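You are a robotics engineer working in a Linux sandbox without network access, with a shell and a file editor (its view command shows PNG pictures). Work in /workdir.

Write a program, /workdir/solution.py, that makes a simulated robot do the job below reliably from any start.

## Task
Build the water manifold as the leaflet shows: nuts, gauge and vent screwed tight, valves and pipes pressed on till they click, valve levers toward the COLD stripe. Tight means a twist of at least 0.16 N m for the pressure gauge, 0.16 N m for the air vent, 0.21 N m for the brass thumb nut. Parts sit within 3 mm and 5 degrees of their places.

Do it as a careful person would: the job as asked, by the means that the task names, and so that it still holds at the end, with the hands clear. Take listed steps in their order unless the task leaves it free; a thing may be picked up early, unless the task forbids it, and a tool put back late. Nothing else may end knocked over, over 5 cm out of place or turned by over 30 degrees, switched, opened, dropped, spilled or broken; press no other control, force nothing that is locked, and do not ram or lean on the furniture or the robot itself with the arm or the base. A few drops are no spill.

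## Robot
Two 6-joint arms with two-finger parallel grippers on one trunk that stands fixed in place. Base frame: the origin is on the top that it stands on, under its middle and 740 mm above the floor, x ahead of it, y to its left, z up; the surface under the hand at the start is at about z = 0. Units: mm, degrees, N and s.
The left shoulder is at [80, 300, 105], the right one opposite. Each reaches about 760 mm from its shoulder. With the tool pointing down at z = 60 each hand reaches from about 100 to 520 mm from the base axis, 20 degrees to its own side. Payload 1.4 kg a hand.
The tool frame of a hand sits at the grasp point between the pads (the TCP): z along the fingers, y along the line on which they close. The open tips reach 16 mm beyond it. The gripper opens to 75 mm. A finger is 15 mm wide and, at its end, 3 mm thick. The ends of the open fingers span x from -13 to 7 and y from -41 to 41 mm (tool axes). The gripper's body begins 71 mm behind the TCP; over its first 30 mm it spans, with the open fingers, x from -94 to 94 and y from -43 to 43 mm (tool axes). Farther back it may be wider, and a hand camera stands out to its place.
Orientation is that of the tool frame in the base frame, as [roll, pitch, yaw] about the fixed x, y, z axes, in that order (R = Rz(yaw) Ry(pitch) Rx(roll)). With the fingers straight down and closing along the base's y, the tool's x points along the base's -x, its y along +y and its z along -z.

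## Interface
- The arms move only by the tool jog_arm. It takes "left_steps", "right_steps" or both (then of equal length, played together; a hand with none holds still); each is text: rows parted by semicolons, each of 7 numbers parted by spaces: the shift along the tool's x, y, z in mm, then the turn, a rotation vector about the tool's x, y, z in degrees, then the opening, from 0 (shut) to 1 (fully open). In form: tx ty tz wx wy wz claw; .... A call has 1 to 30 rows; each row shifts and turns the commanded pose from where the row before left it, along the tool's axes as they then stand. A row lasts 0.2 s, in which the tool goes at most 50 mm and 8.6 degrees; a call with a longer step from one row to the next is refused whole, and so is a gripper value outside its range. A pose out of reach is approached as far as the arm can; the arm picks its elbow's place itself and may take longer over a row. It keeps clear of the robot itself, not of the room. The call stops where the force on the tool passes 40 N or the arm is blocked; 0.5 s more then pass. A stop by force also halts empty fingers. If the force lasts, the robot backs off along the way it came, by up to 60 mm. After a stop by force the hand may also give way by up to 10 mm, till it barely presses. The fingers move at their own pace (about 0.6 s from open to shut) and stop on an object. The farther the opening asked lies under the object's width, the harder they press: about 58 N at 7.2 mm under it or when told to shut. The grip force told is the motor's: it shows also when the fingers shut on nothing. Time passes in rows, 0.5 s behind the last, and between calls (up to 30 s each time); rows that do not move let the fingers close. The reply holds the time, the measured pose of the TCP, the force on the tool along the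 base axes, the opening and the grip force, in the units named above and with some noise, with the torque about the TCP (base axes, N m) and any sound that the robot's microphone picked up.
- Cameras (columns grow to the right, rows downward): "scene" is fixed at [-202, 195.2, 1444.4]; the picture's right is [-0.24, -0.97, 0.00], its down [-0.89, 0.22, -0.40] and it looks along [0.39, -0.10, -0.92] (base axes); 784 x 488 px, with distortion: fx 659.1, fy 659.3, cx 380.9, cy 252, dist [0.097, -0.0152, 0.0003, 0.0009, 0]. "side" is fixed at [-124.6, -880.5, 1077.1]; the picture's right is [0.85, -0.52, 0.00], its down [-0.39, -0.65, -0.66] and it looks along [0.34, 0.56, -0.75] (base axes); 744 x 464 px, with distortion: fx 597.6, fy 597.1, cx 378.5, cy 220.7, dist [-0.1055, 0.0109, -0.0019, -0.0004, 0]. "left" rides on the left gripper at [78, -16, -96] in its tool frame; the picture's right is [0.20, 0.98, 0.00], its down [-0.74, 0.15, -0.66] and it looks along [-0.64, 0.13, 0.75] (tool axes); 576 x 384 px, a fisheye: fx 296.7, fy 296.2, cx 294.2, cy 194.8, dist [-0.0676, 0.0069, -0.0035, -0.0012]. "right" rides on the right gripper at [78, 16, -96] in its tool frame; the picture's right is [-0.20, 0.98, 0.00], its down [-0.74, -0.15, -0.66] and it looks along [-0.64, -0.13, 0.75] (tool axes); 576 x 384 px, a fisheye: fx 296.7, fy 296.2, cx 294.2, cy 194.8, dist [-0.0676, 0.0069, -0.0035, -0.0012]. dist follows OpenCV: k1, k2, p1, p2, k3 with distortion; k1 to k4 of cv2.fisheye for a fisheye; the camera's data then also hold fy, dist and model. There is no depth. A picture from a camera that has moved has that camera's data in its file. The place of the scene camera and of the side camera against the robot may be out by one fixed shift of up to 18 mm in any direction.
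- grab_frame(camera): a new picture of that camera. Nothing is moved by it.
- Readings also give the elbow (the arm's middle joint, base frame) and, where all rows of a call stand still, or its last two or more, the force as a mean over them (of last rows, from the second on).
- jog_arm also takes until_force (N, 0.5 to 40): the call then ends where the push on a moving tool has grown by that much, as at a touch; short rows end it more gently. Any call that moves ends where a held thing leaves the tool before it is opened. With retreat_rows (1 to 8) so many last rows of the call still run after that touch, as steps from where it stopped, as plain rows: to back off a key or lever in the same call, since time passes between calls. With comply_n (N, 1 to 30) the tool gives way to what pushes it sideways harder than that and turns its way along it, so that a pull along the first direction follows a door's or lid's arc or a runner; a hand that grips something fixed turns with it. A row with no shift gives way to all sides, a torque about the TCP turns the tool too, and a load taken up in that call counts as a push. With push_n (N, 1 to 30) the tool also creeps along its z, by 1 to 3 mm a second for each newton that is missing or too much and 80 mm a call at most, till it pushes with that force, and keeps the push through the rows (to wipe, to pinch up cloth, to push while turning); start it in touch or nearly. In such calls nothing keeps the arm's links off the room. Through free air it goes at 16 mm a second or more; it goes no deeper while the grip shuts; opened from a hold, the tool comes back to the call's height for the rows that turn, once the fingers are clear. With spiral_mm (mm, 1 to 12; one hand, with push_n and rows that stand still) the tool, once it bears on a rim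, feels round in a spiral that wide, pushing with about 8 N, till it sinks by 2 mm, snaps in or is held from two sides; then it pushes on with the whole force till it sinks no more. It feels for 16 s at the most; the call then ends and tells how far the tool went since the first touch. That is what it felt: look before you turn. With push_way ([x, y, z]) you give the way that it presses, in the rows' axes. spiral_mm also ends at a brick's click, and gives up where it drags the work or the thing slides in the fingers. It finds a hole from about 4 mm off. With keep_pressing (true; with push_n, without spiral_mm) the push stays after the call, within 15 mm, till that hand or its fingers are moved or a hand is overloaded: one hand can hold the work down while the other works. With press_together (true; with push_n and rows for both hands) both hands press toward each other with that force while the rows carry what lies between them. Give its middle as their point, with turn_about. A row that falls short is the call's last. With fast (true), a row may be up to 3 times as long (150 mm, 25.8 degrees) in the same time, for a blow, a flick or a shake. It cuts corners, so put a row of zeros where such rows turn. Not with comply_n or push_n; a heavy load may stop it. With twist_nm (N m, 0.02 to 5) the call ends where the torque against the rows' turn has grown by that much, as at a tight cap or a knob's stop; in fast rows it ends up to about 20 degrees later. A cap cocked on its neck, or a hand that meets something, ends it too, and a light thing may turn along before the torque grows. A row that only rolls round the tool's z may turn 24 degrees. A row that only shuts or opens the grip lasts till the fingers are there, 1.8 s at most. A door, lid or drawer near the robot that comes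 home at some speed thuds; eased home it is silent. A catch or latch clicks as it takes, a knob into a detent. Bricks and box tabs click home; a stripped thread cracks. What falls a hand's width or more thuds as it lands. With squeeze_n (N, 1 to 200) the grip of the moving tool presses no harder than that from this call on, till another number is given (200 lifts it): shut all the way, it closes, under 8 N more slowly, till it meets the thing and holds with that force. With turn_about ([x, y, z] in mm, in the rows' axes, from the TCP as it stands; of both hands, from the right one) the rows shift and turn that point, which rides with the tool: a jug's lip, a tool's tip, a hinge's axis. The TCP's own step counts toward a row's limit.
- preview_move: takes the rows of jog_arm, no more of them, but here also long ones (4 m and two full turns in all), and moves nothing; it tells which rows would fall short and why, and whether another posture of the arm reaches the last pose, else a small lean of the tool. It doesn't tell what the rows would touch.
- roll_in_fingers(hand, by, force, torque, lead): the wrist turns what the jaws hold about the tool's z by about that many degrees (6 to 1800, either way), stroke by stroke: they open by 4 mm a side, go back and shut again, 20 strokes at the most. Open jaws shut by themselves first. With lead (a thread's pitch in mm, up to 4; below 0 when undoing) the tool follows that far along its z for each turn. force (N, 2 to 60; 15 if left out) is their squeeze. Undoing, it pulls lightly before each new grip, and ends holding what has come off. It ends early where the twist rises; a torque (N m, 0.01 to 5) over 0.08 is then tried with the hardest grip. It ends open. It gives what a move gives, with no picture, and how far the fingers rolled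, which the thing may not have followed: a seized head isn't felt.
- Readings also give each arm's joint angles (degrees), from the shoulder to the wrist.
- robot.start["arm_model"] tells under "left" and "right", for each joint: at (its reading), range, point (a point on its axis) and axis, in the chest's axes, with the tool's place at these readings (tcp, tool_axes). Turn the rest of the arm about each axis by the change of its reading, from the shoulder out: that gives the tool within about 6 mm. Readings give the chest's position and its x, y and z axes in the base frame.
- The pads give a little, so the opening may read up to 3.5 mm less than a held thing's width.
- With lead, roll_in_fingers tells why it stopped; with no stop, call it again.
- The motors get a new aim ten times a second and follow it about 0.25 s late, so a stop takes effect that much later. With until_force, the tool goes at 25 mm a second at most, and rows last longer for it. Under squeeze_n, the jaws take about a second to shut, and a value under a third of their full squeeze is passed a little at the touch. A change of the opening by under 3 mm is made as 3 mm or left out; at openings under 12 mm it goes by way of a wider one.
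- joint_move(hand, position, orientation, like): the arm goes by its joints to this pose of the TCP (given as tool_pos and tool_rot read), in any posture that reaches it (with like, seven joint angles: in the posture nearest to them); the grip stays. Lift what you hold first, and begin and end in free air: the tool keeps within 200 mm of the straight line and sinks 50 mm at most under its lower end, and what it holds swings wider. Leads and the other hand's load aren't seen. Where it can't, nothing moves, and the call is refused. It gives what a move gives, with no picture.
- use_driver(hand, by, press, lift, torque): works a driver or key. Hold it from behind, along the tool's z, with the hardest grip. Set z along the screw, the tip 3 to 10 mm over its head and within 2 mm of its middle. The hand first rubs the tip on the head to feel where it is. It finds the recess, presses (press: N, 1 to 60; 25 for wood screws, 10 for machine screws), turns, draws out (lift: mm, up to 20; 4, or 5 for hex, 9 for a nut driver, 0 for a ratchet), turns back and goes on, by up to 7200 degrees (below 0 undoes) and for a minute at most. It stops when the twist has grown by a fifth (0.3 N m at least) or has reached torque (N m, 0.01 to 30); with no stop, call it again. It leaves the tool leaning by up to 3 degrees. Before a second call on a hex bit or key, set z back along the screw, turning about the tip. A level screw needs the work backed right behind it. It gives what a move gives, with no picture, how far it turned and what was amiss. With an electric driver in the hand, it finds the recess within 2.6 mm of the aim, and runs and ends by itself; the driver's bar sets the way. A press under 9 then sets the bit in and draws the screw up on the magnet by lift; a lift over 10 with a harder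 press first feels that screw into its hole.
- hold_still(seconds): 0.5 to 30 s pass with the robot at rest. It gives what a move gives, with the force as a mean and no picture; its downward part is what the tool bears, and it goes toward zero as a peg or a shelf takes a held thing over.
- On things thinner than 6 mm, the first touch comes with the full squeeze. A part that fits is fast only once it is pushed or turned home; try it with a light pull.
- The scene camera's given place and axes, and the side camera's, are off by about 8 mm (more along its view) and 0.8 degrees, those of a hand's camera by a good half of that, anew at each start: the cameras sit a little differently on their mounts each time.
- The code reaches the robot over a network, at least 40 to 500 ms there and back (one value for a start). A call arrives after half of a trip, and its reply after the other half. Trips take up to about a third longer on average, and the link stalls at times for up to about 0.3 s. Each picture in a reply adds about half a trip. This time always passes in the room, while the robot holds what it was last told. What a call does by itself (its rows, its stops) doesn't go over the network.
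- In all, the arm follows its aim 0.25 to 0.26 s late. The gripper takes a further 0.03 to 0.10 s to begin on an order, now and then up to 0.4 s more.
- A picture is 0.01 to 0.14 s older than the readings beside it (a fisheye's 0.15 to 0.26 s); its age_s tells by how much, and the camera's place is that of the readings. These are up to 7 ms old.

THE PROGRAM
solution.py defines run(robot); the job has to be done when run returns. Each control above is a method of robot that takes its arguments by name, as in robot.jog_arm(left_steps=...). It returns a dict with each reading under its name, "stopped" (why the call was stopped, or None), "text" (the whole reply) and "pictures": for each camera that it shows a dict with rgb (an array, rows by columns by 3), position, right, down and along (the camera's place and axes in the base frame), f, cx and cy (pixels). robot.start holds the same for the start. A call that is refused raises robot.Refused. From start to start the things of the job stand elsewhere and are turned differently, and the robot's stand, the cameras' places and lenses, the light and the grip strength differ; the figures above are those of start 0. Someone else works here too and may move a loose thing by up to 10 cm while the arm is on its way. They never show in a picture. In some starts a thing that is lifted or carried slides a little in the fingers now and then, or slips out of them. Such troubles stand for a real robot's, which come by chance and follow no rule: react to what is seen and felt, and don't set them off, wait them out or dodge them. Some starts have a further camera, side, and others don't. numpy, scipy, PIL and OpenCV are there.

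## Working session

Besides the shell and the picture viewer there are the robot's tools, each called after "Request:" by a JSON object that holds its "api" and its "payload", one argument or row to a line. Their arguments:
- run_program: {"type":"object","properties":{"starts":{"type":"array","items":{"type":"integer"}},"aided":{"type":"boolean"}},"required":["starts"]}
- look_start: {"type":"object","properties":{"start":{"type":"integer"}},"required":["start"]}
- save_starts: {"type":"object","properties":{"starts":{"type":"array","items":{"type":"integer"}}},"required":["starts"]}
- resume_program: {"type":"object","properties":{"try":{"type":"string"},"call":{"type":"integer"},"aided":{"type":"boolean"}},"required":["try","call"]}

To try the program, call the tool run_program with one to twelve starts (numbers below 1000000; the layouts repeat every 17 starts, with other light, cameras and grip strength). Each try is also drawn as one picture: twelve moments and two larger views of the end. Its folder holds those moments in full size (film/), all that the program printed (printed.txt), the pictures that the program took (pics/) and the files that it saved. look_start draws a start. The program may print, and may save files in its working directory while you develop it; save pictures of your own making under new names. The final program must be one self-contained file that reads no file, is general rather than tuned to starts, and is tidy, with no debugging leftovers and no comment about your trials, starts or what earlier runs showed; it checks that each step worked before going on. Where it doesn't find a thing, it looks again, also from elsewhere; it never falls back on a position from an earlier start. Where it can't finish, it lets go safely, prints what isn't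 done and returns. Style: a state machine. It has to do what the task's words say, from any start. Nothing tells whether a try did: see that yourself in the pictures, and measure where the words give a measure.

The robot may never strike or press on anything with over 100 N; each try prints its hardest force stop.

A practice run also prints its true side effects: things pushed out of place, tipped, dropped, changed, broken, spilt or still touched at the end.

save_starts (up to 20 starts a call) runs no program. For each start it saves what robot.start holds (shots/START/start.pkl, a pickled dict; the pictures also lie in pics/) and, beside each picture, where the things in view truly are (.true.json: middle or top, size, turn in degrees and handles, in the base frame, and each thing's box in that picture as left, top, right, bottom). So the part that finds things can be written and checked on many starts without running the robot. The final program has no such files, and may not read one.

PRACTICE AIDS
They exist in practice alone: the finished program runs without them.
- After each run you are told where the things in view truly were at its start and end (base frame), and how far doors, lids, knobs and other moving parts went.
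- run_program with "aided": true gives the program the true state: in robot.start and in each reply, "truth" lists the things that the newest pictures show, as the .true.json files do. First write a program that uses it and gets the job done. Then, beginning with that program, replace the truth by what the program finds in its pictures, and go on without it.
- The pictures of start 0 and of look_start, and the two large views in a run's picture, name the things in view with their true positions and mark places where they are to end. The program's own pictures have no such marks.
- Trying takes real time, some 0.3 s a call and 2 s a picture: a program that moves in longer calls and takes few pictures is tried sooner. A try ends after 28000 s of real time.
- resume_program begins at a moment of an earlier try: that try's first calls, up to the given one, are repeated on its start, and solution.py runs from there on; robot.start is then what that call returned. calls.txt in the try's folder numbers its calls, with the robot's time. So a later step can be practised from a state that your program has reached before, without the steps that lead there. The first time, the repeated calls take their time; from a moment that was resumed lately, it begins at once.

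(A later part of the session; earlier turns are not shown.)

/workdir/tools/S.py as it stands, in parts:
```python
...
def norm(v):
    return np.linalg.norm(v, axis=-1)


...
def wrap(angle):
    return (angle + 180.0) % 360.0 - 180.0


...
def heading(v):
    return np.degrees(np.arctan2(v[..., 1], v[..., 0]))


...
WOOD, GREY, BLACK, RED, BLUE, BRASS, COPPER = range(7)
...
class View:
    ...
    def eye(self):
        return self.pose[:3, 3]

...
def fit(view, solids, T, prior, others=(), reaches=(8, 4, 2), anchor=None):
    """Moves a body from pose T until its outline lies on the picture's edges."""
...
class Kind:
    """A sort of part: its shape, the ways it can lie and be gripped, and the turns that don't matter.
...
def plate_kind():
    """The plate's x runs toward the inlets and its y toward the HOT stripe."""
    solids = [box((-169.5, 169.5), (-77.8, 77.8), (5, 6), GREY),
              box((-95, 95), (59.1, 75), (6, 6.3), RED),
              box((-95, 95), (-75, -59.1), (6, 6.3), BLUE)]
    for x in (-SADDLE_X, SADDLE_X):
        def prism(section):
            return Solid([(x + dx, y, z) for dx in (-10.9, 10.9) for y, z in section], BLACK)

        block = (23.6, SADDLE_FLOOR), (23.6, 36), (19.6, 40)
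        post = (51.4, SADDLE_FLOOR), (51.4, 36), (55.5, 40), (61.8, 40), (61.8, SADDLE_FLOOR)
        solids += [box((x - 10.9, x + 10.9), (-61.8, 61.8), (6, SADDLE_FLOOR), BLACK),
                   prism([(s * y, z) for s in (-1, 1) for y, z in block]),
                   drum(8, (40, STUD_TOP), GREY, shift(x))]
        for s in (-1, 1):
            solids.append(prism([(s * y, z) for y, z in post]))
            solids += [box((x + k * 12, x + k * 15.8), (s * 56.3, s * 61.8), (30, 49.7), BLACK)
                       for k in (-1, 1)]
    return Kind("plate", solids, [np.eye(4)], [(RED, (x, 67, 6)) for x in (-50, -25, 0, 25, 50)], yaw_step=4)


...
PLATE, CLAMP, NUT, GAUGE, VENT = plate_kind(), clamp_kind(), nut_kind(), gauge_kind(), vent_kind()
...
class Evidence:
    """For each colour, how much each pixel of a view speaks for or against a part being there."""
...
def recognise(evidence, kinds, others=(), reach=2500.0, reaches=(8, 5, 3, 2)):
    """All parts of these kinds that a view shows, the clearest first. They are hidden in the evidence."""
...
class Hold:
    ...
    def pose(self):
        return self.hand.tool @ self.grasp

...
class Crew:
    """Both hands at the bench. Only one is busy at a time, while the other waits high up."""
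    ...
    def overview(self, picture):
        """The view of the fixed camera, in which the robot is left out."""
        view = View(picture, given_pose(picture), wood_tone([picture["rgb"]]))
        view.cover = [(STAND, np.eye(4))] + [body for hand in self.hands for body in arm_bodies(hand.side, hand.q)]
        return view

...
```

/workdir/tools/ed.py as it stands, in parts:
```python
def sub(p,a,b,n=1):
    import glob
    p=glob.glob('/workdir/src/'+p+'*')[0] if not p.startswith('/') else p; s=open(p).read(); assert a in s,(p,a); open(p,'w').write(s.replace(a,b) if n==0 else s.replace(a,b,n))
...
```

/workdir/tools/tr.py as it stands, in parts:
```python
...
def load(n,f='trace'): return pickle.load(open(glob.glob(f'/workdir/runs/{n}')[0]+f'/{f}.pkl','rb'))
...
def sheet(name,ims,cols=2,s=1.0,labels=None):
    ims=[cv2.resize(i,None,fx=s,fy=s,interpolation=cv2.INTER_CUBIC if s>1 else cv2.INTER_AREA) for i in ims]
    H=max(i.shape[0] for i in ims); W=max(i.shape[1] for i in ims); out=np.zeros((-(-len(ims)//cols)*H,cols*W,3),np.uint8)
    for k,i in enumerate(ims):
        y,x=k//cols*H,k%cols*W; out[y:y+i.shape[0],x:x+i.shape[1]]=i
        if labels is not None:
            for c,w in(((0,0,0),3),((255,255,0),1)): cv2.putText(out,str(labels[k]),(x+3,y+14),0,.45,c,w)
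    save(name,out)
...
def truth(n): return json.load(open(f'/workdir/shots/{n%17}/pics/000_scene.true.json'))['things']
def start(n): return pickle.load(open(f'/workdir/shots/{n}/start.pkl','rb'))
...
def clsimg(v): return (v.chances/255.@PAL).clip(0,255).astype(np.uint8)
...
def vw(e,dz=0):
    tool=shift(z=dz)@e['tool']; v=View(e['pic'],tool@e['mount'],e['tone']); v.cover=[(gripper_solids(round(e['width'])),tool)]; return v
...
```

```bash
cd /workdir && cat src/12_machine.py; cat build.py; cat tools/tr.py; cat tools/ed.py
```

```text
# ------------------------------------------------------------------------- the state machine

MOST_SETBACKS, MOST_ROBOT_SECONDS, MOST_REAL_SECONDS = 16, 4300.0, 25000.0
KNOWN_FLOOR = 48.0


class State(enum.Enum):
    RISE = "take the hands up and chart the table with the fixed camera"
    SURVEY = "find the plate"
    CALIBRATE = "look at the plate from all round, to learn where the arms and cameras truly are"
    CHOOSE = "choose the next step of the leaflet and a part for it"
    SEARCH = "look where missing parts may lie"
    INSPECT = "look closely at the chosen part"
    PICK = "take the chosen part"
    CARRY = "take the held part toward its seat, or to a stop on the table for another grip"
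    ENTER = "bring the held part onto its seat"
    CHECK = "see that the part is on its seat"
    FASTEN = "screw or press a placed part home"
    RELOCATE = "find the plate again"
    RECOVER = "take stock after a setback"
    FINISH = "put down what is held, take the hands away and tell what is not done"
    END = "nothing more to do"


class Job:
    """Each state is run by the method of its name, which returns the next state."""

    def __init__(self, robot):
        self.robot, self.crew, self.began = robot, Fitter(robot), time.monotonic()
        self.bench = self.crew.bench
        self.troubles = (Setback, robot.Refused, ValueError, IndexError, cv2.error)
        self.step = self.part = self.route = self.groping = self.attempt = self.calibration = None
        self.overviews, self.shots, self.inspected = [], [], set()
        self.shown_plate = None
        self.setbacks = self.searches = self.picks = self.misses = 0

    def run(self):
        state = State.RISE
        while state is not State.END:
            try:
                state = getattr(self, state.name.lower())()
            except self.troubles as trouble:
                print(f"Setback in state {state.name}: {trouble}")
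                self.setbacks += 1
                state = State.RELOCATE if isinstance(trouble, Astray) else State.RECOVER
            if state is not State.END and self.exhausted():
                state = State.FINISH

    def exhausted(self):
        return (self.setbacks > MOST_SETBACKS or time.monotonic() - self.began > MOST_REAL_SECONDS
                or self.crew.busy.reply["time_s"] > MOST_ROBOT_SECONDS)

    def nearest_hands(self, place):
        return sorted(self.crew.hands,
                      key=lambda hand: norm(place - shoulder(hand.side)) - 60 * (hand is self.crew.busy))

    def rise(self):
        crew = self.crew
        self.overviews = [crew.overview(self.robot.start["pictures"]["scene"])]
        for hand in crew.hands:
            hand.follow([hand.q, raised(hand.q, 35), PARKED], lambda postures: True)
        self.overviews.append(crew.overview(self.robot.grab_frame(camera="scene")["pictures"]["scene"]))
        for view in self.overviews:
            self.bench.chart.note(view, [], 5.0)
        self.bench.plate = self.shown_plate = spot_plate(self.overviews)
        return State.CHOOSE

    def survey(self):
        hand = self.crew.go_exploring()
        if hand is None:
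            return self.search_anew()
        view = self.crew.look(hand)
        self.bench.chart.note(view, [])
        self.bench.plate = spot_plate([view])
        return State.CHOOSE

    def calibrate(self):
        crew, bench, centre = self.crew, self.bench, self.bench.plate[:3, 3]
        hand, *later = [hand for hand in self.nearest_hands(centre) if not hand.calibrated]
        if later:
            self.calibration = Calibration(crew.hands, bench.plate)
        shots, good = [], 0
        for bearing in np.arange(-90, 151, 60) + 25 * self.setbacks:
            if crew.go_and_face([hand], centre, (260, 340, 450), 25, bearing):
                shots.append((hand, hand.picture(), hand.q, hand.slack))
        hand.find_mount([shot[1] for shot in shots])
        for shot in shots:
            view = crew.view_of(*shot)
            found = fit_plate(view, PLATE.solids, self.calibration.plate)
            good += found.score > 0.66 and self.calibration.update(hand, *shot[2:], view, found)
        if later and not good:
            bench.plate = self.shown_plate = None
        if good < 2 and (self.setbacks < 2 or bench.plate is None):
            raise Setback(f"the {hand.name} camera does not make out the plate")
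        bench.plate, hand.calibrated = self.calibration.plate, True
        self.shots += shots
        if not later:
            self.chart_anew()
        return State.CHOOSE

    def chart_anew(self):
        """Goes through all pictures so far again, now that it is known from where they were taken."""
        bench = self.bench
        bench.chart = Chart()
        for view in self.overviews:
            if self.shown_plate is not None:
                view.pose = shift(*(bench.plate - self.shown_plate)[:3, 3]) @ view.pose
            bench.chart.note(view, bench.built(), 5.0)
        for shot in self.shots:
            bench.absorb(self.crew.view_of(*shot), 520)
        self.overviews, self.shots, self.setbacks = [], [], 0

    def choose(self):
        bench, todo = self.bench, [step for step in self.bench.steps if not step.done]
        if bench.plate is None:
            return State.SURVEY
        if not all(hand.calibrated for hand in self.crew.hands):
            return State.CALIBRATE
        if not todo:
            return State.FINISH
        step = self.step = min(todo, key=lambda step: (step.panel, not step.placed, step.failures // 3,
                                                       step.kind is VENT, -norm((bench.plate @ step.seat)[:2, 3])))
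        if step.placed:
            return State.CHECK if step.fast else State.FASTEN
        self.part = min(bench.parts(step.kind), default=None, key=lambda part: (
            part.failures // 2, not bench.on_plate(part), shoulder_range(part.centre) - 200 * part.quality))
        if self.crew.floor > KNOWN_FLOOR and any(bench.lacking(other.kind, SURE) > 0 for other in todo):
            return State.SEARCH
        self.crew.floor = KNOWN_FLOOR
        return State.SEARCH if bench.lacking(step.kind) > 0 else self.fetch()

    def fetch(self):
        part = self.part
        return State.PICK if part.quality >= SURE and part.kind.radius < 100 and not part.failures else State.INSPECT

    def search(self):
        bench, hand = self.bench, self.crew.go_exploring()
        if hand is not None:
            bench.absorb(self.crew.look(hand), 560)
            return State.CHOOSE
        self.crew.floor = KNOWN_FLOOR
        if self.part is not None and (self.part.quality > 0 or not self.part.failures):
            return self.fetch()
        self.part = next((part for part in bench.loose if part not in self.inspected and part.failures < 2
                          and (part.quality < SURE or bench.lacking(part.kind) < 0)), None)
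        return self.search_anew() if self.part is None else State.INSPECT

    def search_anew(self):
        self.searches += 1
        self.bench.chart.interest = 1.0 * in_workspace(CHART)
        return State.CHOOSE if self.searches < 4 else State.FINISH

    def inspect(self):
        crew, bench, part = self.crew, self.bench, self.part
        size = 60 * (part.kind.radius > 100 or part.hole is not None)
        hand = crew.go_and_face(self.nearest_hands(part.centre), part.centre, size + np.array([200, 250, 320, 400]),
                                15 + 12 * (part.failures % 2), 110 * part.failures if part.failures else None)
        if hand is not None and part in bench.absorb(crew.look(hand), 470):
            self.inspected.add(part)
            return State.PICK if part.kind is self.step.kind else State.CHOOSE
        if part not in bench.loose:
            return State.CHOOSE
        if part.failures % 3 == 2 and not part.hole:
            bench.lose(part)
        raise Setback(f"the {part.kind.name} is not made out")

    def pick(self):
        crew, bench, part, kind = self.crew, self.bench, self.part, self.part.kind
        self.picks += 1
        if self.picks % 7 == 0:
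            raise Setback(f"the {kind.name} gets no nearer to its seat")
        self.route = Route(bench, crew.hands, part, self.step, bold=part.failures > 3)
        choice = self.route.pick(crew.busy)
        if choice is None:
            if part in self.inspected:
                raise Setback(f"there is no way to grip the {kind.name}")
            return State.INSPECT
        hand, symmetry, grip = choice
        planned = part.pose @ symmetry @ kind.grips[grip]
        self.attempt = hand, planned
        crew.go_above(hand, hovering(hand.arm, planned, top_of(kind, part.pose)),
                      widest_opening(self.route.terrains[hand], planned, kind.widths[grip]))
        seen = part in bench.absorb(crew.look(hand), 240)
        if part not in bench.loose:
            return State.CHOOSE
        if not seen and part not in self.inspected:
            return State.INSPECT
        part.turn_by(min(kind.symmetries, key=lambda S: gap(part.pose @ S @ kind.grips[grip], planned)[1]))
        tool = part.pose @ kind.grips[grip]
        terrain = crew.terrain(hand, self.route.ignored())
        if max(gap(tool, planned)) > 16 or pose_costs(
                terrain, lifted(tool, 1.0)[None], kind.widths[grip] - 3, 0.0, draw_of(part) - 3)[0] >= NEVER:
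            self.inspected.add(part)
            return State.PICK
        self.inspected.discard(part)
        crew.take(hand, part, grip, terrain)
        self.groping, self.attempt, self.misses = None, None, 0
        return State.CARRY

    def carry(self):
        crew, hold, step = self.crew, self.crew.hold, self.step
        crew.look(hold.hand)
        unclear = hold.score < 0.3 and self.picks < 3
        stop, symmetry = self.route.put(hold.hand, hold.grasp, hold.width, self.misses < 3 and not unclear)
        hold.grasp = hold.grasp @ inv(symmetry)
        if stop is None:
            return State.ENTER
        self.attempt = hold.hand, hold.tool_for(stop[0])
        crew.set_down(*stop)
        self.attempt = None
        return State.PICK if hold.part.quality >= SURE and not unclear else State.INSPECT

    def enter(self):
        crew, hold, step, joint = self.crew, self.crew.hold, self.step, self.step.joint
        self.misses += 1
        if joint.way == "screw":
            crew.face_thread(step)
        before, tool = hold.grasp, hold.tool_for(self.bench.plate @ step.seat)
        crew.go_above(hold.hand, leaned(hold.hand.arm, shift(z=joint.entry + 6) @ tool))
        view = crew.look(hold.hand)
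        seat, (slid, swung) = crew.sight_seat(view, step), gap(before, hold.grasp)
        if slid > 4 or swung > 6:
            self.groping = None
            return State.CARRY
        if self.groping is None or slid > 1.5:
            self.groping = Groping(joint.play, seat[:3, 3] - view.eye)
        for _ in range(4):
            felt = crew.peck(joint, seat, self.groping)
            if felt is not None:
                if {"lay": crew.lay, "press": crew.press, "screw": crew.screw_on}[joint.way](step, felt):
                    step.placed = True
                    crew.release([step])
                    return State.CHECK
                crew.back_off(joint, hold.tool_for(felt))
        raise Setback(f"the {step.kind.name} does not go onto its seat")

    def check(self):
        bench, step = self.bench, self.step
        sighting, _ = self.crew.see_placed(step)
        if sighting.refuted:
            step.placed, step.fast, step.turned, step.fastenings, self.part = False, False, 0.0, 0, None
            bench.drop(step.kind, sighting.centre)
            raise Setback(f"the {step.kind.name} is not on its seat")
        if not step.fast:
            return State.FASTEN
        return self.tick_off()

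    def fasten(self):
        step = self.step
        step.fastenings += 1
        if step.fastenings > 3:
            return self.tick_off()
        (self.crew.screw_down if step.joint.way == "screw" else self.crew.thumb)(step)
        return State.CHECK

    def tick_off(self):
        bench, step = self.bench, self.step
        step.done, self.crew.plate_confirmed, self.part, bench.mishaps = True, False, None, []
        self.setbacks = self.searches = self.picks = 0
        if all(other.placed for other in bench.steps if other.kind is step.kind):
            for surplus in bench.parts(step.kind):
                bench.lose(surplus)
        return State.CHOOSE

    def relocate(self):
        crew, bench, centre = self.crew, self.bench, self.bench.plate[:3, 3]
        hands = [crew.hold.hand] if crew.hold else self.nearest_hands(centre)
        hand = crew.go_and_face(hands, centre, (360, 430, 500), 25, 70 * (self.setbacks - 1))
        if hand is None:
            raise Setback("no camera gets a view of the plate")
        view = crew.look(hand)
        found = max((fit_plate(view, bench.assembly(), T) for T in (bench.plate, spot_plate([view])) if T is not None),
                    key=lambda each: each.score)
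        if found.score < 0.42:
            raise Astray("the plate is not made out")
        bench.plate, crew.plate_confirmed = levelled(found.pose), True
        return State.RECOVER

    def recover(self):
        crew, bench, hold = self.crew, self.bench, self.crew.hold
        for failed in (self.step, self.part):
            if failed is not None:
                failed.failures += 1
        bench.mishaps += [self.attempt] * (self.attempt is not None)
        self.attempt = None
        if hold is not None:
            hold.hand.play([hold.hand.aim], rest=True)
            if not hold.empty:
                self.route = Route(bench, crew.hands, hold.part, self.step)
                return State.CARRY
            bench.drop(hold.part.kind, hold.pose[:3, 3])
            crew.hold = None
            hold.hand.carry(0.0, np.zeros(3))
        if crew.busy.opening == 0:
            crew.busy.relax()
            crew.busy.set_opening(opening_for(crew.busy.width, 15))
        return State.CHOOSE

    def finish(self):
        crew = self.crew
        for action in (self.put_away, crew.let_go, *(functools.partial(crew.park, hand) for hand in crew.hands)):
            try:
                action()
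            except self.troubles as trouble:
                print(f"Setback while clearing up: {trouble}")
        undone = [step for step in self.bench.steps if not step.fast]
        for step in undone:
            print(f"Not done: the {step.kind.name} of panel {step.panel} is not {'fast' if step.placed else 'fitted'}.")
        if not undone:
            print("The manifold is built.")
        return State.END

    def put_away(self):
        hold = self.crew.hold
        if hold is not None and not hold.empty:
            stop, symmetry = self.route.put(hold.hand, hold.grasp, hold.width, seat_allowed=False)
            hold.grasp = hold.grasp @ inv(symmetry)
            self.crew.set_down(*stop)


def run(robot):
    Job(robot).run()
import glob,sys
def build(extra=(),out='/workdir/solution.py'):
    s=''.join(open(f).read() for f in sorted(glob.glob('/workdir/src/[0-9]*.py'))+list(extra))
    open(out,'w').write(s)
if __name__=='__main__':
    build(out='/workdir/tools/S.py')
    if len(sys.argv)>1: build([] if sys.argv[1]=='final' else ['/workdir/exp/'+a+'.py' for a in sys.argv[1:]])
import pickle,glob,sys,numpy as np,cv2
from S import *
np.set_printoptions(precision=2,suppress=True,linewidth=190)
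def load(n,f='trace'): return pickle.load(open(glob.glob(f'/workdir/runs/{n}')[0]+f'/{f}.pkl','rb'))
def extra(e): return [l for l in (e['text'] or '').split('\n') if l and not l.startswith(('left_','right_','chest','time_s')) and 'joints allow' not in l]
def save(name,rgb): cv2.imwrite(f'/workdir/v/{name}.png',np.ascontiguousarray(rgb[...,::-1]))
def sheet(name,ims,cols=2,s=1.0,labels=None):
    ims=[cv2.resize(i,None,fx=s,fy=s,interpolation=cv2.INTER_CUBIC if s>1 else cv2.INTER_AREA) for i in ims]
    H=max(i.shape[0] for i in ims); W=max(i.shape[1] for i in ims); out=np.zeros((-(-len(ims)//cols)*H,cols*W,3),np.uint8)
    for k,i in enumerate(ims):
        y,x=k//cols*H,k%cols*W; out[y:y+i.shape[0],x:x+i.shape[1]]=i
        if labels is not None:
            for c,w in(((0,0,0),3),((255,255,0),1)): cv2.putText(out,str(labels[k]),(x+3,y+14),0,.45,c,w)
    save(name,out)
def gam(im): return (255*(im/255.)**.75).astype(np.uint8)
def over(v,bodies,s=2,crop=None,others=()):
    im=cv2.resize(gam(v.rgb),None,fx=s,fy=s,interpolation=cv2.INTER_CUBIC)
    for solids,T in bodies:
        o=trace(v,solids,T,others,2.)
        for p in v.project(apply(T,o.points)):
            x,y=((p+.5)*s-.5).round().astype(int); im[max(y-(s>2),0):y+1,max(x-(s>2),0):x+1]=(0,255,0)
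    return im if crop is None else im[max(0,int(crop[1]*s)):int(crop[3]*s),max(0,int(crop[0]*s)):int(crop[2]*s)]
import json
def truth(n): return json.load(open(f'/workdir/shots/{n%17}/pics/000_scene.true.json'))['things']
def start(n): return pickle.load(open(f'/workdir/shots/{n}/start.pkl','rb'))
PAL=np.array([[150,110,60],[190,190,190],[20,20,20],[255,0,0],[0,60,255],[255,220,0],[255,120,0]],np.float32)
def clsimg(v): return (v.chances/255.@PAL).clip(0,255).astype(np.uint8)
def ortho(v,im,z=0,step=1):
    P=map_places()[::step,::step]; uv=v.project(np.dstack([P,np.full(P.shape[:2],z)])); o=sample(im,uv); o[~v.inside(uv,0)]=0
    return o[::-1,::-1]
def vw(e,dz=0):
    tool=shift(z=dz)@e['tool']; v=View(e['pic'],tool@e['mount'],e['tone']); v.cover=[(gripper_solids(round(e['width'])),tool)]; return v
def desc(s):
    T=s.fit.pose; return f"{s.kind.name} {apply(T,s.kind.middle).round(1).tolist()} tilt {angle_between(T[:3,2],UP):.0f} sh {s.share:.2f} fit {s.fit.score:.2f}"
def sub(p,a,b,n=1):
    import glob
    p=glob.glob('/workdir/src/'+p+'*')[0] if not p.startswith('/') else p; s=open(p).read(); assert a in s,(p,a); open(p,'w').write(s.replace(a,b) if n==0 else s.replace(a,b,n))
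def cut(p,a,b,new):
    import glob
    p=glob.glob('/workdir/src/'+p+'*')[0] if not p.startswith('/') else p; s=open(p).read(); i=s.index(a); j=s.index(b,i) if b else len(s); open(p,'w').write(s[:i]+new+s[j:])
```

```bash
cd /workdir && cat old/lab.py | head -120; cat tools/fake.py; cat tools/t17.py
```

```text
import pickle, time, os, re, traceback
np.set_printoptions(precision=2,suppress=True,linewidth=170)
LOG=[]; TRACE=[]; TRUTH=[None]
def say(*a): print(f'[{TRACE[-1]["t"] if TRACE else 0:.0f}]',*a,file=open('say.txt','a'))
def remark(r): return [l for l in (r.get('text') or '').split('\n') if l and not l.startswith(('left_','right_','chest','time_s')) and 'joints allow' not in l]
_note=Hand.note
def note(s,reply):
    _note(s,reply); TRACE.append(dict(hand=s.name,aim=s.aim,q=s.q,tool=s.tool,r={k[len(s.name)+1:]:v for k,v in reply.items() if k.startswith(s.name)},t=reply.get('time_s'),text=reply.get('text'),stopped=reply.get('stopped')))
Hand.note=note
TAG=['']
def picture(s):
    g=s.robot.grab_frame(camera=s.name); p=g['pictures'][s.name]; TRUTH[0]=g.get('truth') or TRUTH[0]
    LOG.append(dict(tag=TAG[0],hand=s.name,pic=p,q=s.q,slack=s.slack,width=s.width,truth=TRUTH[0],tool=s.tool,mount=s.mount,tone=s.tone,t=TRACE[-1]['t'] if TRACE else 0,bodies=[])); return p
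Hand.picture=picture
_fit=fit
def fit(view,solids,T,*a,**k):
    f=_fit(view,solids,T,*a,**k)
    if LOG and view.rgb is LOG[-1]['pic']['rgb']: LOG[-1]['bodies'].append((next((k.name for k in KINDS if k.solids is solids),'assembly'),f.pose,f.score,f.count))
    return f
KINDS=[PLATE,RACK,CLAMP,NUT,GAUGE,VENT,*BARS.values(),*VALVES.values(),*PIPES.values()]
def dump(): pickle.dump(LOG,open('log.pkl','wb')); pickle.dump(TRACE,open('trace.pkl','wb'))
def startno():
    m=re.search(r'start(\d+)',os.getcwd()); return int(m.group(1)) if m else int(os.environ.get('START',0))
def tpose(t,z=0): return shift(*t['centre'][:2],z)@turn('z',t['yaw'])
def from_truth(B,truth):
    for t in truth:
        n=t['name']; c=RED if 'red' in n.split() else BLUE
        if 'backplate' in n: B.plate=tpose(t)
        elif 'pipe' in n:
            B.rack=tpose(t)@shift(55,-24)
            B.loose+=[Part(PIPES[c],B.rack@shift(*p,8)) for c,p in RACK_HOLES]
        elif 'manifold bar' in n: B.loose.append(Part(BARS[c],tpose(t)@shift(-9.2)))
        elif 'clamp' in n: B.loose.append(Part(CLAMP,tpose(t,t['centre'][2]-6)))
        elif 'nut' in n: B.loose.append(Part(NUT,tpose(t)))
        elif 'gauge' in n: B.loose.append(Part(GAUGE,tpose(t)))
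        elif 'vent' in n: B.loose.append(Part(VENT,tpose(t)@turn('z',90)@VENT.rests[1]))
        elif 'valve' in n: B.loose.append(Part(VALVES[c],tpose(t)@shift(-6)@turn('z',90)@VALVES[c].rests[1]))
def scene(C):
    p=C.robot.grab_frame(camera='scene')['pictures']['scene']; LOG.append(dict(tag='scene',pic=p,bodies=[])); return View(p,given_pose(p),wood_tone([p['rgb']]))
def calibrate(C,h):
    shots=[]; B=C.bench; TAG[0]='plate'; centre=B.plate[:3,3]
    for hd in (-90,-30,30,90,150):
        q=C.viewpoint(h,centre,(260,340,450),25,heading(centre-shoulder(h.side))+hd)
        if q is None: continue
        C.go(h,q); h.pause(); shots.append((h.picture(),h.q,h.slack))
    ok=h.find_mount([x[0] for x in shots]); sc=[]
    for p,q,sl in shots:
        v=h.view_of(p,q,sl); ev=Evidence(v); T=C.calibration.plate
        poses=T@turn('z',np.arange(-8,9,2.)); offs=grid(*[np.arange(-48,49,4.)]*2); votes=ev.weigh(PLATE,poses,offs,300)[0]; i,j=np.unravel_index(votes.argmax(),votes.shape)
        T=shift(*(v.on_level(v.project(T[:3,3])+offs[j],0)-T[:3,3]))@poses[i]
        f=fit(v,PLATE.solids,T,belief(T,30,6),reaches=(25,14,8,5,3,2,2))
        sc.append(round(f.score,2) if f.score>.68 and C.calibration.update(h,q,sl,v,f) else -round(f.score,2))
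    B.plate=C.calibration.plate; say(h.name,ok,sc,C.calibration.state[24:])
LEAF={0:(555,-135,295,720),1:(570,-145,290,720),5:(560,-55,380,760),13:(545,-215,215,650)}
def begin(robot,hands=(0,1)):
    C=Crew(robot); TRUTH[0]=robot.start['truth']; from_truth(C.bench,TRUTH[0]); C.calibration=Calibration(C.hands,C.bench.plate)
    C.rise()
    X=CHART; B=C.bench; B.seen+=1; B.wood+=1; yl=LEAF.get(startno()%17,(540,-160,240,900)); B.wood[((X[...,0]>yl[0])&(X[...,1]>yl[1])&(X[...,1]<yl[2]))|(X[...,0]>780)|(X[...,1]>yl[3])]=0
    for k in hands: calibrate(C,C.hands[k])
    return C
def survey(C,h,n):
    B=C.bench; rng=np.random.default_rng(0); TAG[0]='survey'
    pts=CHART[::5,::5].reshape(-1,3); pts=pts[(pts[:,0]>0)&(norm(pts-shoulder(h.side))<760)&(pts[:,1]*h.side>-100)&(pts[:,0]<760)]
    need=np.ones(len(pts)); v=h.view_of(robot_pic(C,h),h.q,0); v.cover=[(gripper_solids(75),h.arm.tool(h.q))]; free=Evidence(v).open
    Q=rng.uniform([-110,-40,30,0,30,-115],[110,50,140,86,150,115],(4000,6))
    for k in range(n):
        ter=Terrain(np.maximum(B.heights(),130),h.arm); q=Q[ter.admits(Q,75,ROOMY)]; cam=h.arm.frames(q)[-1]@h.mount
        X=apply(inv(cam),pts); uv=v.pixel(X).round().astype(int); ins=v.inside(uv,15); vis=ins&free[uv[...,1].clip(0,383),uv[...,0].clip(0,575)]
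        d=norm(X); good=vis*np.clip((cam[:,2,3][:,None]/d-.45)/.3,0,1)*np.clip((650-d)/250,0,1)
        i=(good@need-0.004*travel_cost(q,h.q)).argmax(); need*=1-.85*good[i]
        C.go(h,q[i],ter); B.chart(h.look())
def robot_pic(C,h): return C.robot.start['pictures'][h.name]
def force(h): return np.array(h.reading('wrist_force'))
def fetch(C,step,part=None):
    B=C.bench; part=part or min((p for p in B.loose if p.kind is step.kind),key=lambda p:norm(p.centre-B.plate[:3,3])); kind=part.kind
    lift=44 if 'pipe' in kind.name else LIFT
    t0=time.process_time(); near=sorted(C.hands,key=lambda h:norm(part.centre-shoulder(h.side)))[0]
    if not getattr(part,'fresh',0):
        TAG[0]='look '+kind.name; C.go(near,C.viewpoint(near,part.centre,(190,240,300,380))); d=C.observe(near,part); say(kind.name,'look',d)
    part.pose=kind.resting(part.pose)[0]; R=Route(B,C.hands,part,step); pk=R.pick(C.hands,lift)
    if pk is None: raise Setback('no grip')
    h,s,g=pk; part.pose=part.pose@kind.symmetries[s]; part.information*=0; tool=part.pose@kind.grips[g]
    say(kind.name,h.name,'grip',g,'tilt',angle_between(tool[:3,2],-UP).round(),'cpu',round(time.process_time()-t0,1))
    q=h.arm.solve(tool[None]); room=WIDE_GAP if R.terrains[h].admits(q,opening_for(kind.widths[g],WIDE_GAP),TIGHT)[0] else NARROW_GAP
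    h.opening=FULL_OPENING; C.go_above(h,tool,LIFT); TAG[0]='hover '+kind.name; d=C.observe(h,part)
    h.opening=opening_for(kind.widths[g],room); C.take(h,part,g,lift)
    g0=C.holds[h].grasp; TAG[0]='held '+kind.name; f=C.feel(h,h.look())
    say(' hover',d and round(d,1),'width',h.width,'F',force(h),'held',round(f.score,2),f.count,'grasp change',untwist(C.holds[h].grasp@inv(g0)).round(1))
    return h,R
def park_part(C,h,pose):
    hold=C.holds[h]; tool=pose@inv(hold.grasp); C.go_above(h,tool,20); h.settle(lifted(tool,8),3,1); r=h.glide(lifted(tool,-1.5),4)
    say(' down',r,untwist(inv(pose)@h.tool@hold.grasp).round(1),'tilt',angle_between(tool[:3,2],-UP).round(),force(h)); C.release(h,WIDE_GAP+6); hold.part.pose=pose; hold.part.fresh=1
def offer(C,h,step,pose,gapz=3,off=(0,0)):
    hold=C.holds[h]; B=C.bench; seat=inv(B.plate)@pose; tool=pose@inv(hold.grasp)
    C.go_above(h,tool,step.entry+8); TAG[0]='offer '+step.kind.name; v=h.look(); g0=hold.grasp; f=C.feel(h,v); v.cover.append((step.kind.solids,f.pose)); p=C.sight_plate(v)
    pose=p.pose@shift(*off)@seat; tool=pose@inv(hold.grasp); miss=h.settle(shift(z=step.entry+gapz)@tool)
    say(' offer held',round(f.score,2),untwist(hold.grasp@inv(g0)).round(1),'plate',round(p.score,2),untwist(inv(B.plate)@p.pose).round(1),'miss',miss.round(1),'droop',h.droop,'tilt',angle_between(tool[:3,2],-UP).round())
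    return pose
def where(C,h,pose): return untwist(inv(pose)@h.tool@C.holds[h].grasp).round(1)
def seated(C,h,step,room=NARROW_GAP+4):
    part=C.holds[h].part; C.release(h,room); C.bench.loose.remove(part); step.done=True; TAG[0]='after '+step.kind.name; h.look()
    c=apply(C.bench.plate@step.seat,step.kind.middle); P=tpose([t for t in TRUTH[0] if 'backplate' in t['name']][0]); t=min((t for t in TRUTH[0] if step.kind.name.split()[-1] in t['name']),key=lambda t:norm(c-t['centre']))
    say(' truth',t['name'],apply(inv(P),t['centre']).round(1),t['yaw'],t['tilt'],t['foot_top_z'])
def bring(C,step):
    part=None
    for _ in range(4):
        h,R=fetch(C,step,part); hold=C.holds[h]; part=hold.part; put=R.put(h,hold.grasp,hold.width)
        if put is None: raise Setback('nowhere to put')
        if put[1]: return h,put[0]
        park_part(C,h,put[0])
def lay(C,step):
    h,pose=bring(C,step); pose=offer(C,h,step,pose); r=h.glide(shift(z=-2)@pose@inv(C.holds[h].grasp),5); say(' laid',r,where(C,h,pose),force(h)); seated(C,h,step)
def raw(h,rows='0 0 0 0 0 0',n=1,**k):
    r=h.robot.jog_arm(**{h.name+'_steps':'; '.join([f'{rows} {h.opening/75:.3f}']*n)},**k); h.note(r); return r
"kinematic stand-in for the robot, to catch plain bugs before a real try"
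import pickle,numpy as np,json,sys,importlib.util,os,time
os.environ['START']=sys.argv[1]
spec=importlib.util.spec_from_file_location('sol','/workdir/solution.py'); S=importlib.util.module_from_spec(spec); sys.modules['sol']=S; spec.loader.exec_module(S)
class R:
    class Refused(Exception): pass
    def __init__(s,n):
        s.start=pickle.load(open(f'/workdir/shots/{n}/start.pkl','rb')); s.start['truth']=json.load(open(f'/workdir/shots/{n}/pics/000_scene.true.json'))['things']; s.r=dict(s.start); s.t=0; s.T={}
        for h in S.SIDE:
            T=S.shift(*s.r[h+'_tool_pos']); T[:3,:3]=S.Rotation.from_euler('xyz',s.r[h+'_tool_rot'],degrees=True).as_matrix(); s.T[h]=T
    def jog_arm(s,**k):
        for h in S.SIDE:
            if h+'_steps' in k:
                for row in k[h+'_steps'].split(';'):
                    x=np.array(row.split(),float); m=3 if k.get('fast') else 1; assert S.norm(x[:3])<=50*m and S.norm(x[3:6])<=8.6*m,x
                    s.T[h]=s.T[h]@S.twist(x[:6]); s.t+=.2
                s.r[h+'_tool_pos']=list(s.T[h][:3,3]); s.r[h+'_tool_rot']=list(S.Rotation.from_matrix(s.T[h][:3,:3]).as_euler('xyz',degrees=True)); s.r[h+'_grip_width']=max(x[6]*75,25)
        s.t+=.7; return dict(s.r,stopped=None,time_s=s.t,text='')
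    def hold_still(s,seconds): s.t+=seconds+.2; return dict(s.r,stopped=None,time_s=s.t,text='')
    def roll_in_fingers(s,**k): return dict(s.r,stopped='x',time_s=s.t,text='')
    def joint_move(s,**k): return dict(s.r,stopped=None,time_s=s.t,text='')
    def grab_frame(s,camera): return dict(pictures=s.start['pictures'])
if len(sys.argv)>2:
    S.fit=lambda view,solids,T,*a,**k:S.Fit(T,np.zeros((6,6)),0.,0); S.recognise=lambda *a,**k:[]; S.Bench.walls=lambda s:((S.map_places()[...,0]>560)&(np.abs(S.map_places()[...,1])<200)).astype(np.float32)*2000
os.chdir('/tmp'); r=R(int(sys.argv[1])%17); t=time.time(); S.run(r); print('robot s',r.t,'cpu',time.time()-t)
from tr import *
import time
class R: pass
for n in range(17):
    r=R(); r.start=start(n); C=Crew(r); t=time.time(); v=C.overview(r.start['pictures']['scene']); out=[]
    vs=[v]
    g=glob.glob(f'/workdir/runs/010_start{n}')
    if g:
        for h in C.hands: h.q=PARKED
        L=load(f'010_start{n}','log'); vs.append(C.overview([e for e in L if e['tag']=='scene'][-1]['pic']))
    T0=truth(n)[0]
    for v in vs:
        f=recognise(Evidence(v),[PLATE])
        out.append([((s.pose[:2,3]-T0['centre'][:2]).round(),round(wrap(heading(s.pose[:3,0])-T0['yaw']),1),round(s.share,2),round(s.fit.score,2)) for s in f])
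    print(n,round(time.time()-t,1),out)
```

```bash
cd /workdir && python - <<'E'
import sys; sys.path.insert(0,'tools')
from tr import *
for t in truth(0): print(t)
s=start(0); print(s.keys()); print(s['text'][:1500]); print({k:(v if k!='rgb' else v.shape) for k,v in s['pictures']['left'].items()})
E
ls runs; ls runs/012_start*/ | head -30; nproc; free -m
```

```text
{'name': 'manifold backplate', 'centre': [319.0, 36.0, 34.0], 'size': [340.0, 156.0, 67.0], 'yaw': -92.0, 'tilt': 0, 'foot_top_z': [0.0, 67.0], 'box': [306, 252, 464, 343]}
{'name': 'red banded manifold bar', 'centre': [351.0, 292.0, 27.0], 'size': [326.0, 30.0, 54.0], 'yaw': 1.0, 'tilt': 0, 'foot_top_z': [0.0, 54.0], 'box': [258, 257, 292, 378]}
{'name': 'blue banded manifold bar', 'centre': [465.0, 353.0, 27.0], 'size': [326.0, 30.0, 54.0], 'yaw': -3.0, 'tilt': 0, 'foot_top_z': [0.0, 54.0], 'box': [240, 311, 250, 320]}
{'name': 'clamp bar', 'centre': [350.0, 573.0, 10.0], 'size': [22.0, 122.0, 12.0], 'yaw': -142.0, 'tilt': 7, 'foot_top_z': [0.0, 20.0], 'box': [120, 313, 169, 364]}
{'name': 'clamp bar', 'centre': [462.0, 120.0, 6.0], 'size': [22.0, 122.0, 12.0], 'yaw': -22.0, 'tilt': 0, 'foot_top_z': [0.0, 12.0], 'box': [309, 240, 361, 257]}
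{'name': 'brass thumb nut', 'centre': [609.0, 419.0, 7.0], 'size': [28.0, 28.0, 14.0], 'yaw': -86.0, 'tilt': 0, 'foot_top_z': [0.0, 14.0], 'box': [193, 215, 206, 228]}
{'name': 'brass thumb nut', 'centre': [497.0, 91.0, 7.0], 'size': [28.0, 28.0, 14.0], 'yaw': 31.0, 'tilt': 0, 'foot_top_z': [0.0, 14.0], 'box': [337, 227, 349, 239]}
{'name': 'pressure gauge', 'centre': [318.0, -234.0, 18.0], 'size': [40.0, 40.0, 35.0], 'yaw': -51.0, 'tilt': 0, 'foot_top_z': [0.0, 35.0], 'box': [488, 257, 506, 276]}
{'name': 'air vent', 'centre': [337.0, -370.0, 15.0], 'size': [30.0, 30.0, 55.0], 'yaw': 118.0, 'tilt': 90, 'foot_top_z': [0.0, 30.0], 'box': [538, 239, 553, 259]}
{'name': 'red shutoff valve', 'centre': [484.0, 1.0, 11.0], 'size': [25.0, 38.0, 56.0], 'yaw': 99.0, 'tilt': 90, 'foot_top_z': [-5.0, 27.0], 'box': [371, 215, 392, 240]}
{'name': 'red shutoff valve', 'centre': [498.0, -78.0, 11.0], 'size': [25.0, 38.0, 56.0], 'yaw': 36.0, 'tilt': 90, 'foot_top_z': [-5.0, 27.0], 'box': [401, 206, 424, 229]}
{'name': 'red shutoff valve', 'centre': [543.0, -433.0, 11.0], 'size': [25.0, 38.0, 56.0], 'yaw': 8.0, 'tilt': 90, 'foot_top_z': [-5.0, 27.0]}
{'name': 'blue shutoff valve', 'centre': [246.0, -237.0, 11.0], 'size': [25.0, 38.0, 56.0], 'yaw': 174.0, 'tilt': 90, 'foot_top_z': [-5.0, 27.0], 'box': [494, 287, 520, 306]}
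{'name': 'blue shutoff valve', 'centre': [137.0, -49.0, 11.0], 'size': [25.0, 38.0, 56.0], 'yaw': -108.0, 'tilt': 90, 'foot_top_z': [-5.0, 27.0], 'box': [434, 347, 451, 375]}
{'name': 'blue shutoff valve', 'centre': [254.0, -477.0, 11.0], 'size': [25.0, 38.0, 56.0], 'yaw': 13.0, 'tilt': 90, 'foot_top_z': [-5.0, 27.0], 'box': [598, 262, 620, 282]}
{'name': 'red pipe tail', 'centre': [439.0, -195.0, 48.0], 'size': [16.0, 16.0, 80.0], 'yaw': -90.0, 'tilt': 0, 'foot_top_z': [8.0, 88.0], 'box': [462, 209, 472, 227]}
dict_keys(['stopped', 'text', 'time_s', 'left_tool_pos', 'left_tool_rot', 'left_wrist_force', 'left_moment', 'left_grip_width', 'left_finger_force', 'left_joint angles', 'left_elbow', 'right_tool_pos', 'right_tool_rot', 'right_wrist_force', 'right_moment', 'right_grip_width', 'right_finger_force', 'right_joint angles', 'right_elbow', 'chest position', 'chest axes', 'pictures', 'arm_model'])
time_s: 0.0
left_tool_pos: [395.7, 295.4, 121.6]
left_tool_rot: [-179.6, -0.7, -179.9]
left_wrist_force: [0.0, 0.0, -0.4]
left_moment: [-0.03, 0.04, -0.03]
left_grip_width: 75.0
left_finger_force: 0.1
left_joint angles: [0.5, 24.8, 0.0, 75.1, 80.7, 89.6, 0.6]
left_elbow: [191.0, 299.0, 345.1]
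right_tool_pos: [397.3, -295.5, 124.8]
right_tool_rot: [179.6, -0.9, -180.0]
right_wrist_force: [-0.5, -0.1, -0.6]
right_moment: [0.01, -0.04, 0.02]
right_grip_width: 75.0
right_finger_force: 0.1
right_joint angles: [0.5, 25.5, 0.0, 73.5, 81.9, 89.6, 0.5]
right_elbow: [193.9, -298.9, 343.0]
chest position: [-0.0, 0.1, 104.8]
chest axes: [[1.0, 0.0, 0.0], [0.0, 1.0, 0.0], [0.0, 0.0, 1.0]]
{'position': array([318.5, 279.6, 219.1]), 'right': array([-0.2 ,  0.98, -0.  ]), 'down': array([0.75, 0.16, 0.65]), 'along': array([ 0.63,  0.13, -0.76]), 'f': 296.7, 'cx': 294.2, 'cy': 194.8, 'fy': 296.2, 'dist': array([-0.07,  0.01, -0.  , -0.  ]), 'model': 'fisheye', 'age_s': 0.194, 'rgb': (384, 576, 3)}
002_start0
003_start0
004_start0
005_start17
005_start18
005_start19
005_start20
005_start21
005_start22
005_start23
005_start24
005_start25
005_start26
005_start27
005_start28
006_start15
007_start17
007_start19
007_start32
007_start33
008_start0
008_start12
008_start15
009_start0
009_start12
010_start0
010_start1
010_start10
010_start11
010_start13
010_start14
010_start3
010_start36
010_start5
010_start7
010_start8
010_start9
011_start0
011_start1
011_start13
012_start0
012_start1
012_start13
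012_start5
runs/012_start0/:
calls.txt
film
film.png
log.pkl
pics
printed.txt
say.txt
solution.py
trace.pkl

runs/012_start1/:
calls.txt
film
film.png
log.pkl
pics
printed.txt
say.txt
solution.py
trace.pkl

runs/012_start13/:
calls.txt
film
film.png
log.pkl
pics
printed.txt
say.txt
2
               total        used        free      shared  buff/cache   available
Mem:            3984         396        3534          13         277        3587
Swap:              0           0           0
```

```bash
cd /workdir && ls runs/012_start0/pics | head -8; ls runs/012_start0/pics | wc -l; du -sh runs; df -h . | tail -1; head -c 700 runs/012_start0/calls.txt; echo; cat runs/012_start0/printed.txt | tail -20; python - <<'E'
import sys; sys.path.insert(0,'tools')
from tr import *
L=load('012_start0','log'); 
for i in (2,12,20):
    e=L[i]; v=vw(e); print(e['tag'],v.tone,[v.rgb[v.chances[...,c]>220].mean(0).round() if (v.chances[...,c]>220).any() else None for c in range(7)])
for n in range(17): print(n,len(truth(n)),[ (t['name'][:5],t['tilt'],t['foot_top_z']) for t in truth(n) if (t['foot_top_z'][0]>1 and 'pipe' not in t['name']) or t['tilt'] not in (0,90)])
E
```

```text
000_left.json
000_left.png
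000_right.json
000_right.png
000_scene.json
000_scene.png
000_side.json
000_side.png
130
1.5G	runs
/dev/vda        252G  3.1G   79G   4% /
1 3.0 s jog_arm
2 6.0 s jog_arm
3 9.6 s jog_arm
4 10.6 s hold_still
5 10.7 s grab_frame
6 12.7 s jog_arm
7 13.8 s hold_still
8 13.8 s grab_frame
9 15.9 s jog_arm
10 16.9 s hold_still
11 17.0 s grab_frame
12 19.0 s jog_arm
13 20.1 s hold_still
14 20.1 s grab_frame
15 22.2 s jog_arm
16 23.3 s hold_still
17 23.3 s grab_frame
18 28.0 s jog_arm
19 31.2 s jog_arm
20 32.2 s hold_still
21 32.3 s grab_frame
22 34.0 s jog_arm
23 35.0 s hold_still
24 35.1 s grab_frame
25 37.2 s jog_arm
26 38.2 s hold_still
27 38.3 s grab_frame
28 41.6 s jog_arm
29 42.6 s hold_still
30 42.7 s grab_frame
31 44.6 s jog_arm
32 45.6 s hold_still
33 45.7 s grab_frame
34 50.3 s jog_arm
35 54.0 s jog_arm
36 55.1 s hold_still
3
, PARKED)
    ~~~~~~~^^^^^^^^^^^^^^
  File "solution.py", line 1587, in go
    hand.follow(path, lambda postures: terrain.admits(postures, opening, ROOMY, load))
    ~~~~~~~~~~~^^^^^^^^^^^^^^^^^^^^^^^^^^^^^^^^^^^^^^^^^^^^^^^^^^^^^^^^^^^^^^^^^^^^^^^
  File "solution.py", line 1052, in follow
    raise Setback(f"the {self.name} arm was stopped: {stopped}")
<run_path>.Setback: the right arm was stopped: stopped in row 16 (right hand): the arm was blocked; the commanded pose is now the measured one

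plate [ 0.2  -0.28  4.56] [array([121.,  97.,  70.]), array([128., 116., 101.]), array([30., 26., 22.]), array([127.,  46.,  36.]), array([ 54.,  72., 118.]), array([110.,  74.,  28.]), array([87., 43., 19.])]
held red bar [ 0.2  -0.28  4.67] [array([99., 78., 56.]), array([131., 117., 102.]), array([36., 31., 26.]), array([123.,  47.,  37.]), array([43., 56., 92.]), array([85., 55., 19.]), array([85., 41., 19.])]
look clamp [ 0.2  -0.28  4.67] [array([112.,  89.,  64.]), array([141., 128., 113.]), array([32., 28., 23.]), array([96., 37., 29.]), array([33., 40., 63.]), array([112.,  74.,  26.]), array([80., 38., 16.])]
0 16 [('clamp', 7, [0.0, 20.0])]
1 16 [('clamp', 33, [0.0, 34.0]), ('air v', 90, [4.0, 41.0])]
2 16 [('clamp', 13, [0.0, 36.0]), ('air v', 95, [-1.0, 34.0])]
3 16 [('clamp', 10, [0.0, 32.0]), ('press', 0, [8.0, 43.0])]
4 16 []
5 16 []
6 16 [('clamp', 12, [0.0, 38.0]), ('air v', 90, [2.0, 44.0])]
7 16 [('clamp', 9, [0.0, 30.0])]
8 16 []
9 16 [('clamp', 0, [16.0, 28.0])]
10 16 [('clamp', 88, [0.0, 31.0]), ('press', 180, [0.0, 35.0])]
11 16 [('air v', 96, [-5.0, 37.0])]
12 16 [('clamp', 0, [14.0, 26.0])]
13 16 [('clamp', 8, [0.0, 29.0])]
14 16 [('clamp', 11, [0.0, 35.0])]
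15 16 [('air v', 71, [-4.0, 42.0])]
16 16 [('press', 0, [8.0, 43.0])]
```

```bash
cd /workdir && python - <<'E'
import sys; sys.path.insert(0,'tools')
from ed import *
sub('04','''    return Kind("plate", solids, [np.eye(4)], [(RED, (x, 67, 6)) for x in (-50, -25, 0, 25, 50)], yaw_step=4)''',
'''    marks = [(colour, (x, y, 6)) for colour, y in ((RED, 67), (BLUE, -67)) for x in (-50, -25, 0, 25, 50)]
    return Kind("plate", solids, [np.eye(4)], marks, yaw_step=4)''')
E
python build.py; cd tools; python t17.py; cat > t18.py <<'E'
from tr import *
import time
for n in (0,1,3,5,7,8,9,10,11,13,14):
    L=load(f'010_start{n}','log'); T0=truth(n)[0]; out=[]; t=time.time()
    for e in [e for e in L if e['tag']=='plate'][:6]:
        f=recognise(Evidence(vw(e)),[PLATE]); s=max(f,key=lambda s:s.worth,default=None)
        out.append(s and (round(norm(s.pose[:2,3]-T0['centre'][:2])),round(wrap(heading(s.pose[:3,0])-T0['yaw'])),round(s.share,2),round(s.fit.score,2)))
    print(n,round(time.time()-t,1),out)
E
python t18.py
```

```text
0 5.2 [[(array([-14.,  27.]), np.float64(-0.1), 0.88, 0.9)], [(array([-14.,  27.]), np.float64(-0.1), 0.88, 0.91)]]
1 7.3 [[(array([  1., -20.]), np.float64(-0.5), 0.87, 0.9)], [(array([  1., -20.]), np.float64(-0.5), 0.89, 0.92)]]
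2 2.6 [[(array([-10.,  -7.]), np.float64(0.3), 0.88, 0.9)]]
3 5.6 [[(array([ 0., -9.]), np.float64(0.9), 0.86, 0.85)], []]
4 4.8 [[(array([ 10., -13.]), np.float64(-0.4), 0.91, 0.9)]]
5 6.0 [[(array([ 7., 16.]), np.float64(0.5), 0.87, 0.91)], [(array([ 7., 17.]), np.float64(0.4), 0.87, 0.94)]]
6 2.5 [[(array([-22.,   8.]), np.float64(-0.3), 0.81, 0.82)]]
7 7.9 [[(array([21.,  3.]), np.float64(-0.7), 0.92, 0.86)], []]
8 6.1 [[(array([3., 6.]), np.float64(-0.1), 0.93, 0.88)], [(array([4., 6.]), np.float64(-0.1), 0.93, 0.88)]]
9 5.3 [[(array([ 0., -6.]), np.float64(1.4), 0.93, 0.94)], [(array([ 1., -6.]), np.float64(1.3), 0.9, 0.9)]]
10 5.0 [[(array([ 2., -8.]), np.float64(-0.3), 0.93, 0.88)], [(array([ 2., -9.]), np.float64(-0.5), 0.94, 0.87)]]
11 7.4 [[(array([32., -5.]), np.float64(-0.7), 0.91, 0.95)], [(array([32., -5.]), np.float64(-0.7), 0.91, 0.93)]]
12 2.0 [[(array([ 5., 19.]), np.float64(-178.7), 0.65, 0.67)]]
13 5.0 [[(array([-27.,   4.]), np.float64(0.4), 0.9, 0.87)], [(array([-26.,   3.]), np.float64(0.1), 0.88, 0.85)]]
14 3.7 [[(array([ 14., -26.]), np.float64(0.2), 0.91, 0.86)], [(array([ 14., -26.]), np.float64(0.2), 0.91, 0.86)]]
15 4.2 [[(array([  3., -14.]), np.float64(0.6), 0.89, 0.91)]]
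16 4.8 [[(array([  4., -17.]), np.float64(-0.6), 0.92, 0.92)]]
0 10.1 [(11, 0, 0.85, 0.83), (12, 0, 0.86, 0.76), (16, 0, 0.86, 0.84), (17, 0, 0.87, 0.8), (14, 0, 0.89, 0.85), (7, 0, 0.88, 0.86)]
1 11.4 [(6, 0, 0.9, 0.92), (3, 0, 0.89, 0.87), (3, 0, 0.9, 0.87), (6, 0, 0.89, 0.81), (7, 0, 0.89, 0.9), (9, 0, 0.88, 0.82)]
3 10.5 [(14, -1, 0.83, 0.82), (11, -1, 0.84, 0.79), (5, -2, 0.88, 0.83), (5, -1, 0.87, 0.82), (5, -1, 0.88, 0.81), (8, 3, 0.87, 0.87)]
5 11.7 [(19, 0, 0.91, 0.94), (20, 1, 0.89, 0.92), (19, 1, 0.91, 0.85), (12, 1, 0.9, 0.85), (10, 1, 0.93, 0.89), (11, 0, 0.85, 0.81)]
7 11.4 [(18, 0, 0.86, 0.79), (17, 0, 0.87, 0.83), (11, 0, 0.92, 0.84), (15, 0, 0.88, 0.79), (15, 0, 0.86, 0.79), (3, 2, 0.83, 0.83)]
8 6.5 [(34, 0, 0.89, 0.85), (30, 0, 0.92, 0.89), (27, 0, 0.89, 0.9), (21, 0, 0.88, 0.86), (22, 0, 0.9, 0.84), (8, 0, 0.88, 0.86)]
9 7.9 [(2, 1, 0.9, 0.91), (4, 2, 0.89, 0.9), (5, 2, 0.89, 0.92), (5, 2, 0.89, 0.87), (4, 2, 0.87, 0.92), (17, 1, 0.87, 0.88)]
10 7.4 [(10, 4, 0.9, 0.91), (1, 4, 0.89, 0.9), (10, 4, 0.88, 0.89), (16, 4, 0.92, 0.88), (16, 4, 0.9, 0.88), (4, 2, 0.88, 0.87)]
11 10.8 [(26, 1, 0.89, 0.9), (20, 1, 0.88, 0.85), (14, 1, 0.86, 0.83), (11, 1, 0.89, 0.84), (11, 1, 0.88, 0.86), (11, 1, 0.83, 0.82)]
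13 7.3 [(5, 2, 0.88, 0.87), (5, 2, 0.86, 0.83), (5, 2, 0.89, 0.82), (5, 2, 0.89, 0.87), (3, 2, 0.89, 0.84), (10, 1, 0.87, 0.82)]
14 11.6 [(10, 0, 0.89, 0.81), (13, 0, 0.88, 0.86), (12, 1, 0.9, 0.84), (8, 1, 0.85, 0.77), (7, 0, 0.87, 0.79), (6, 2, 0.84, 0.8)]
```

```bash
cd /workdir/tools && python - <<'E'
from tr import *
class R: pass
r=R(); r.start=start(12); C=Crew(r); v=C.overview(r.start['pictures']['scene']); b=truth(12)[0]['box']; print(truth(12)[0])
c=(b[0]-30,b[1]-30,b[2]+30,b[3]+30)
ev=Evidence(v)
sheet('a',[v.rgb[c[1]:c[3],c[0]:c[2]],clsimg(v)[c[1]:c[3],c[0]:c[2]],(ev.open[...,None]*v.rgb)[c[1]:c[3],c[0]:c[2]].astype(np.uint8)],3,2.5)
E
```

```text
{'name': 'manifold backplate', 'centre': [327.0, 31.0, 34.0], 'size': [340.0, 156.0, 67.0], 'yaw': -88.0, 'tilt': 0, 'foot_top_z': [0.0, 67.0], 'box': [298, 198, 499, 324]}
```

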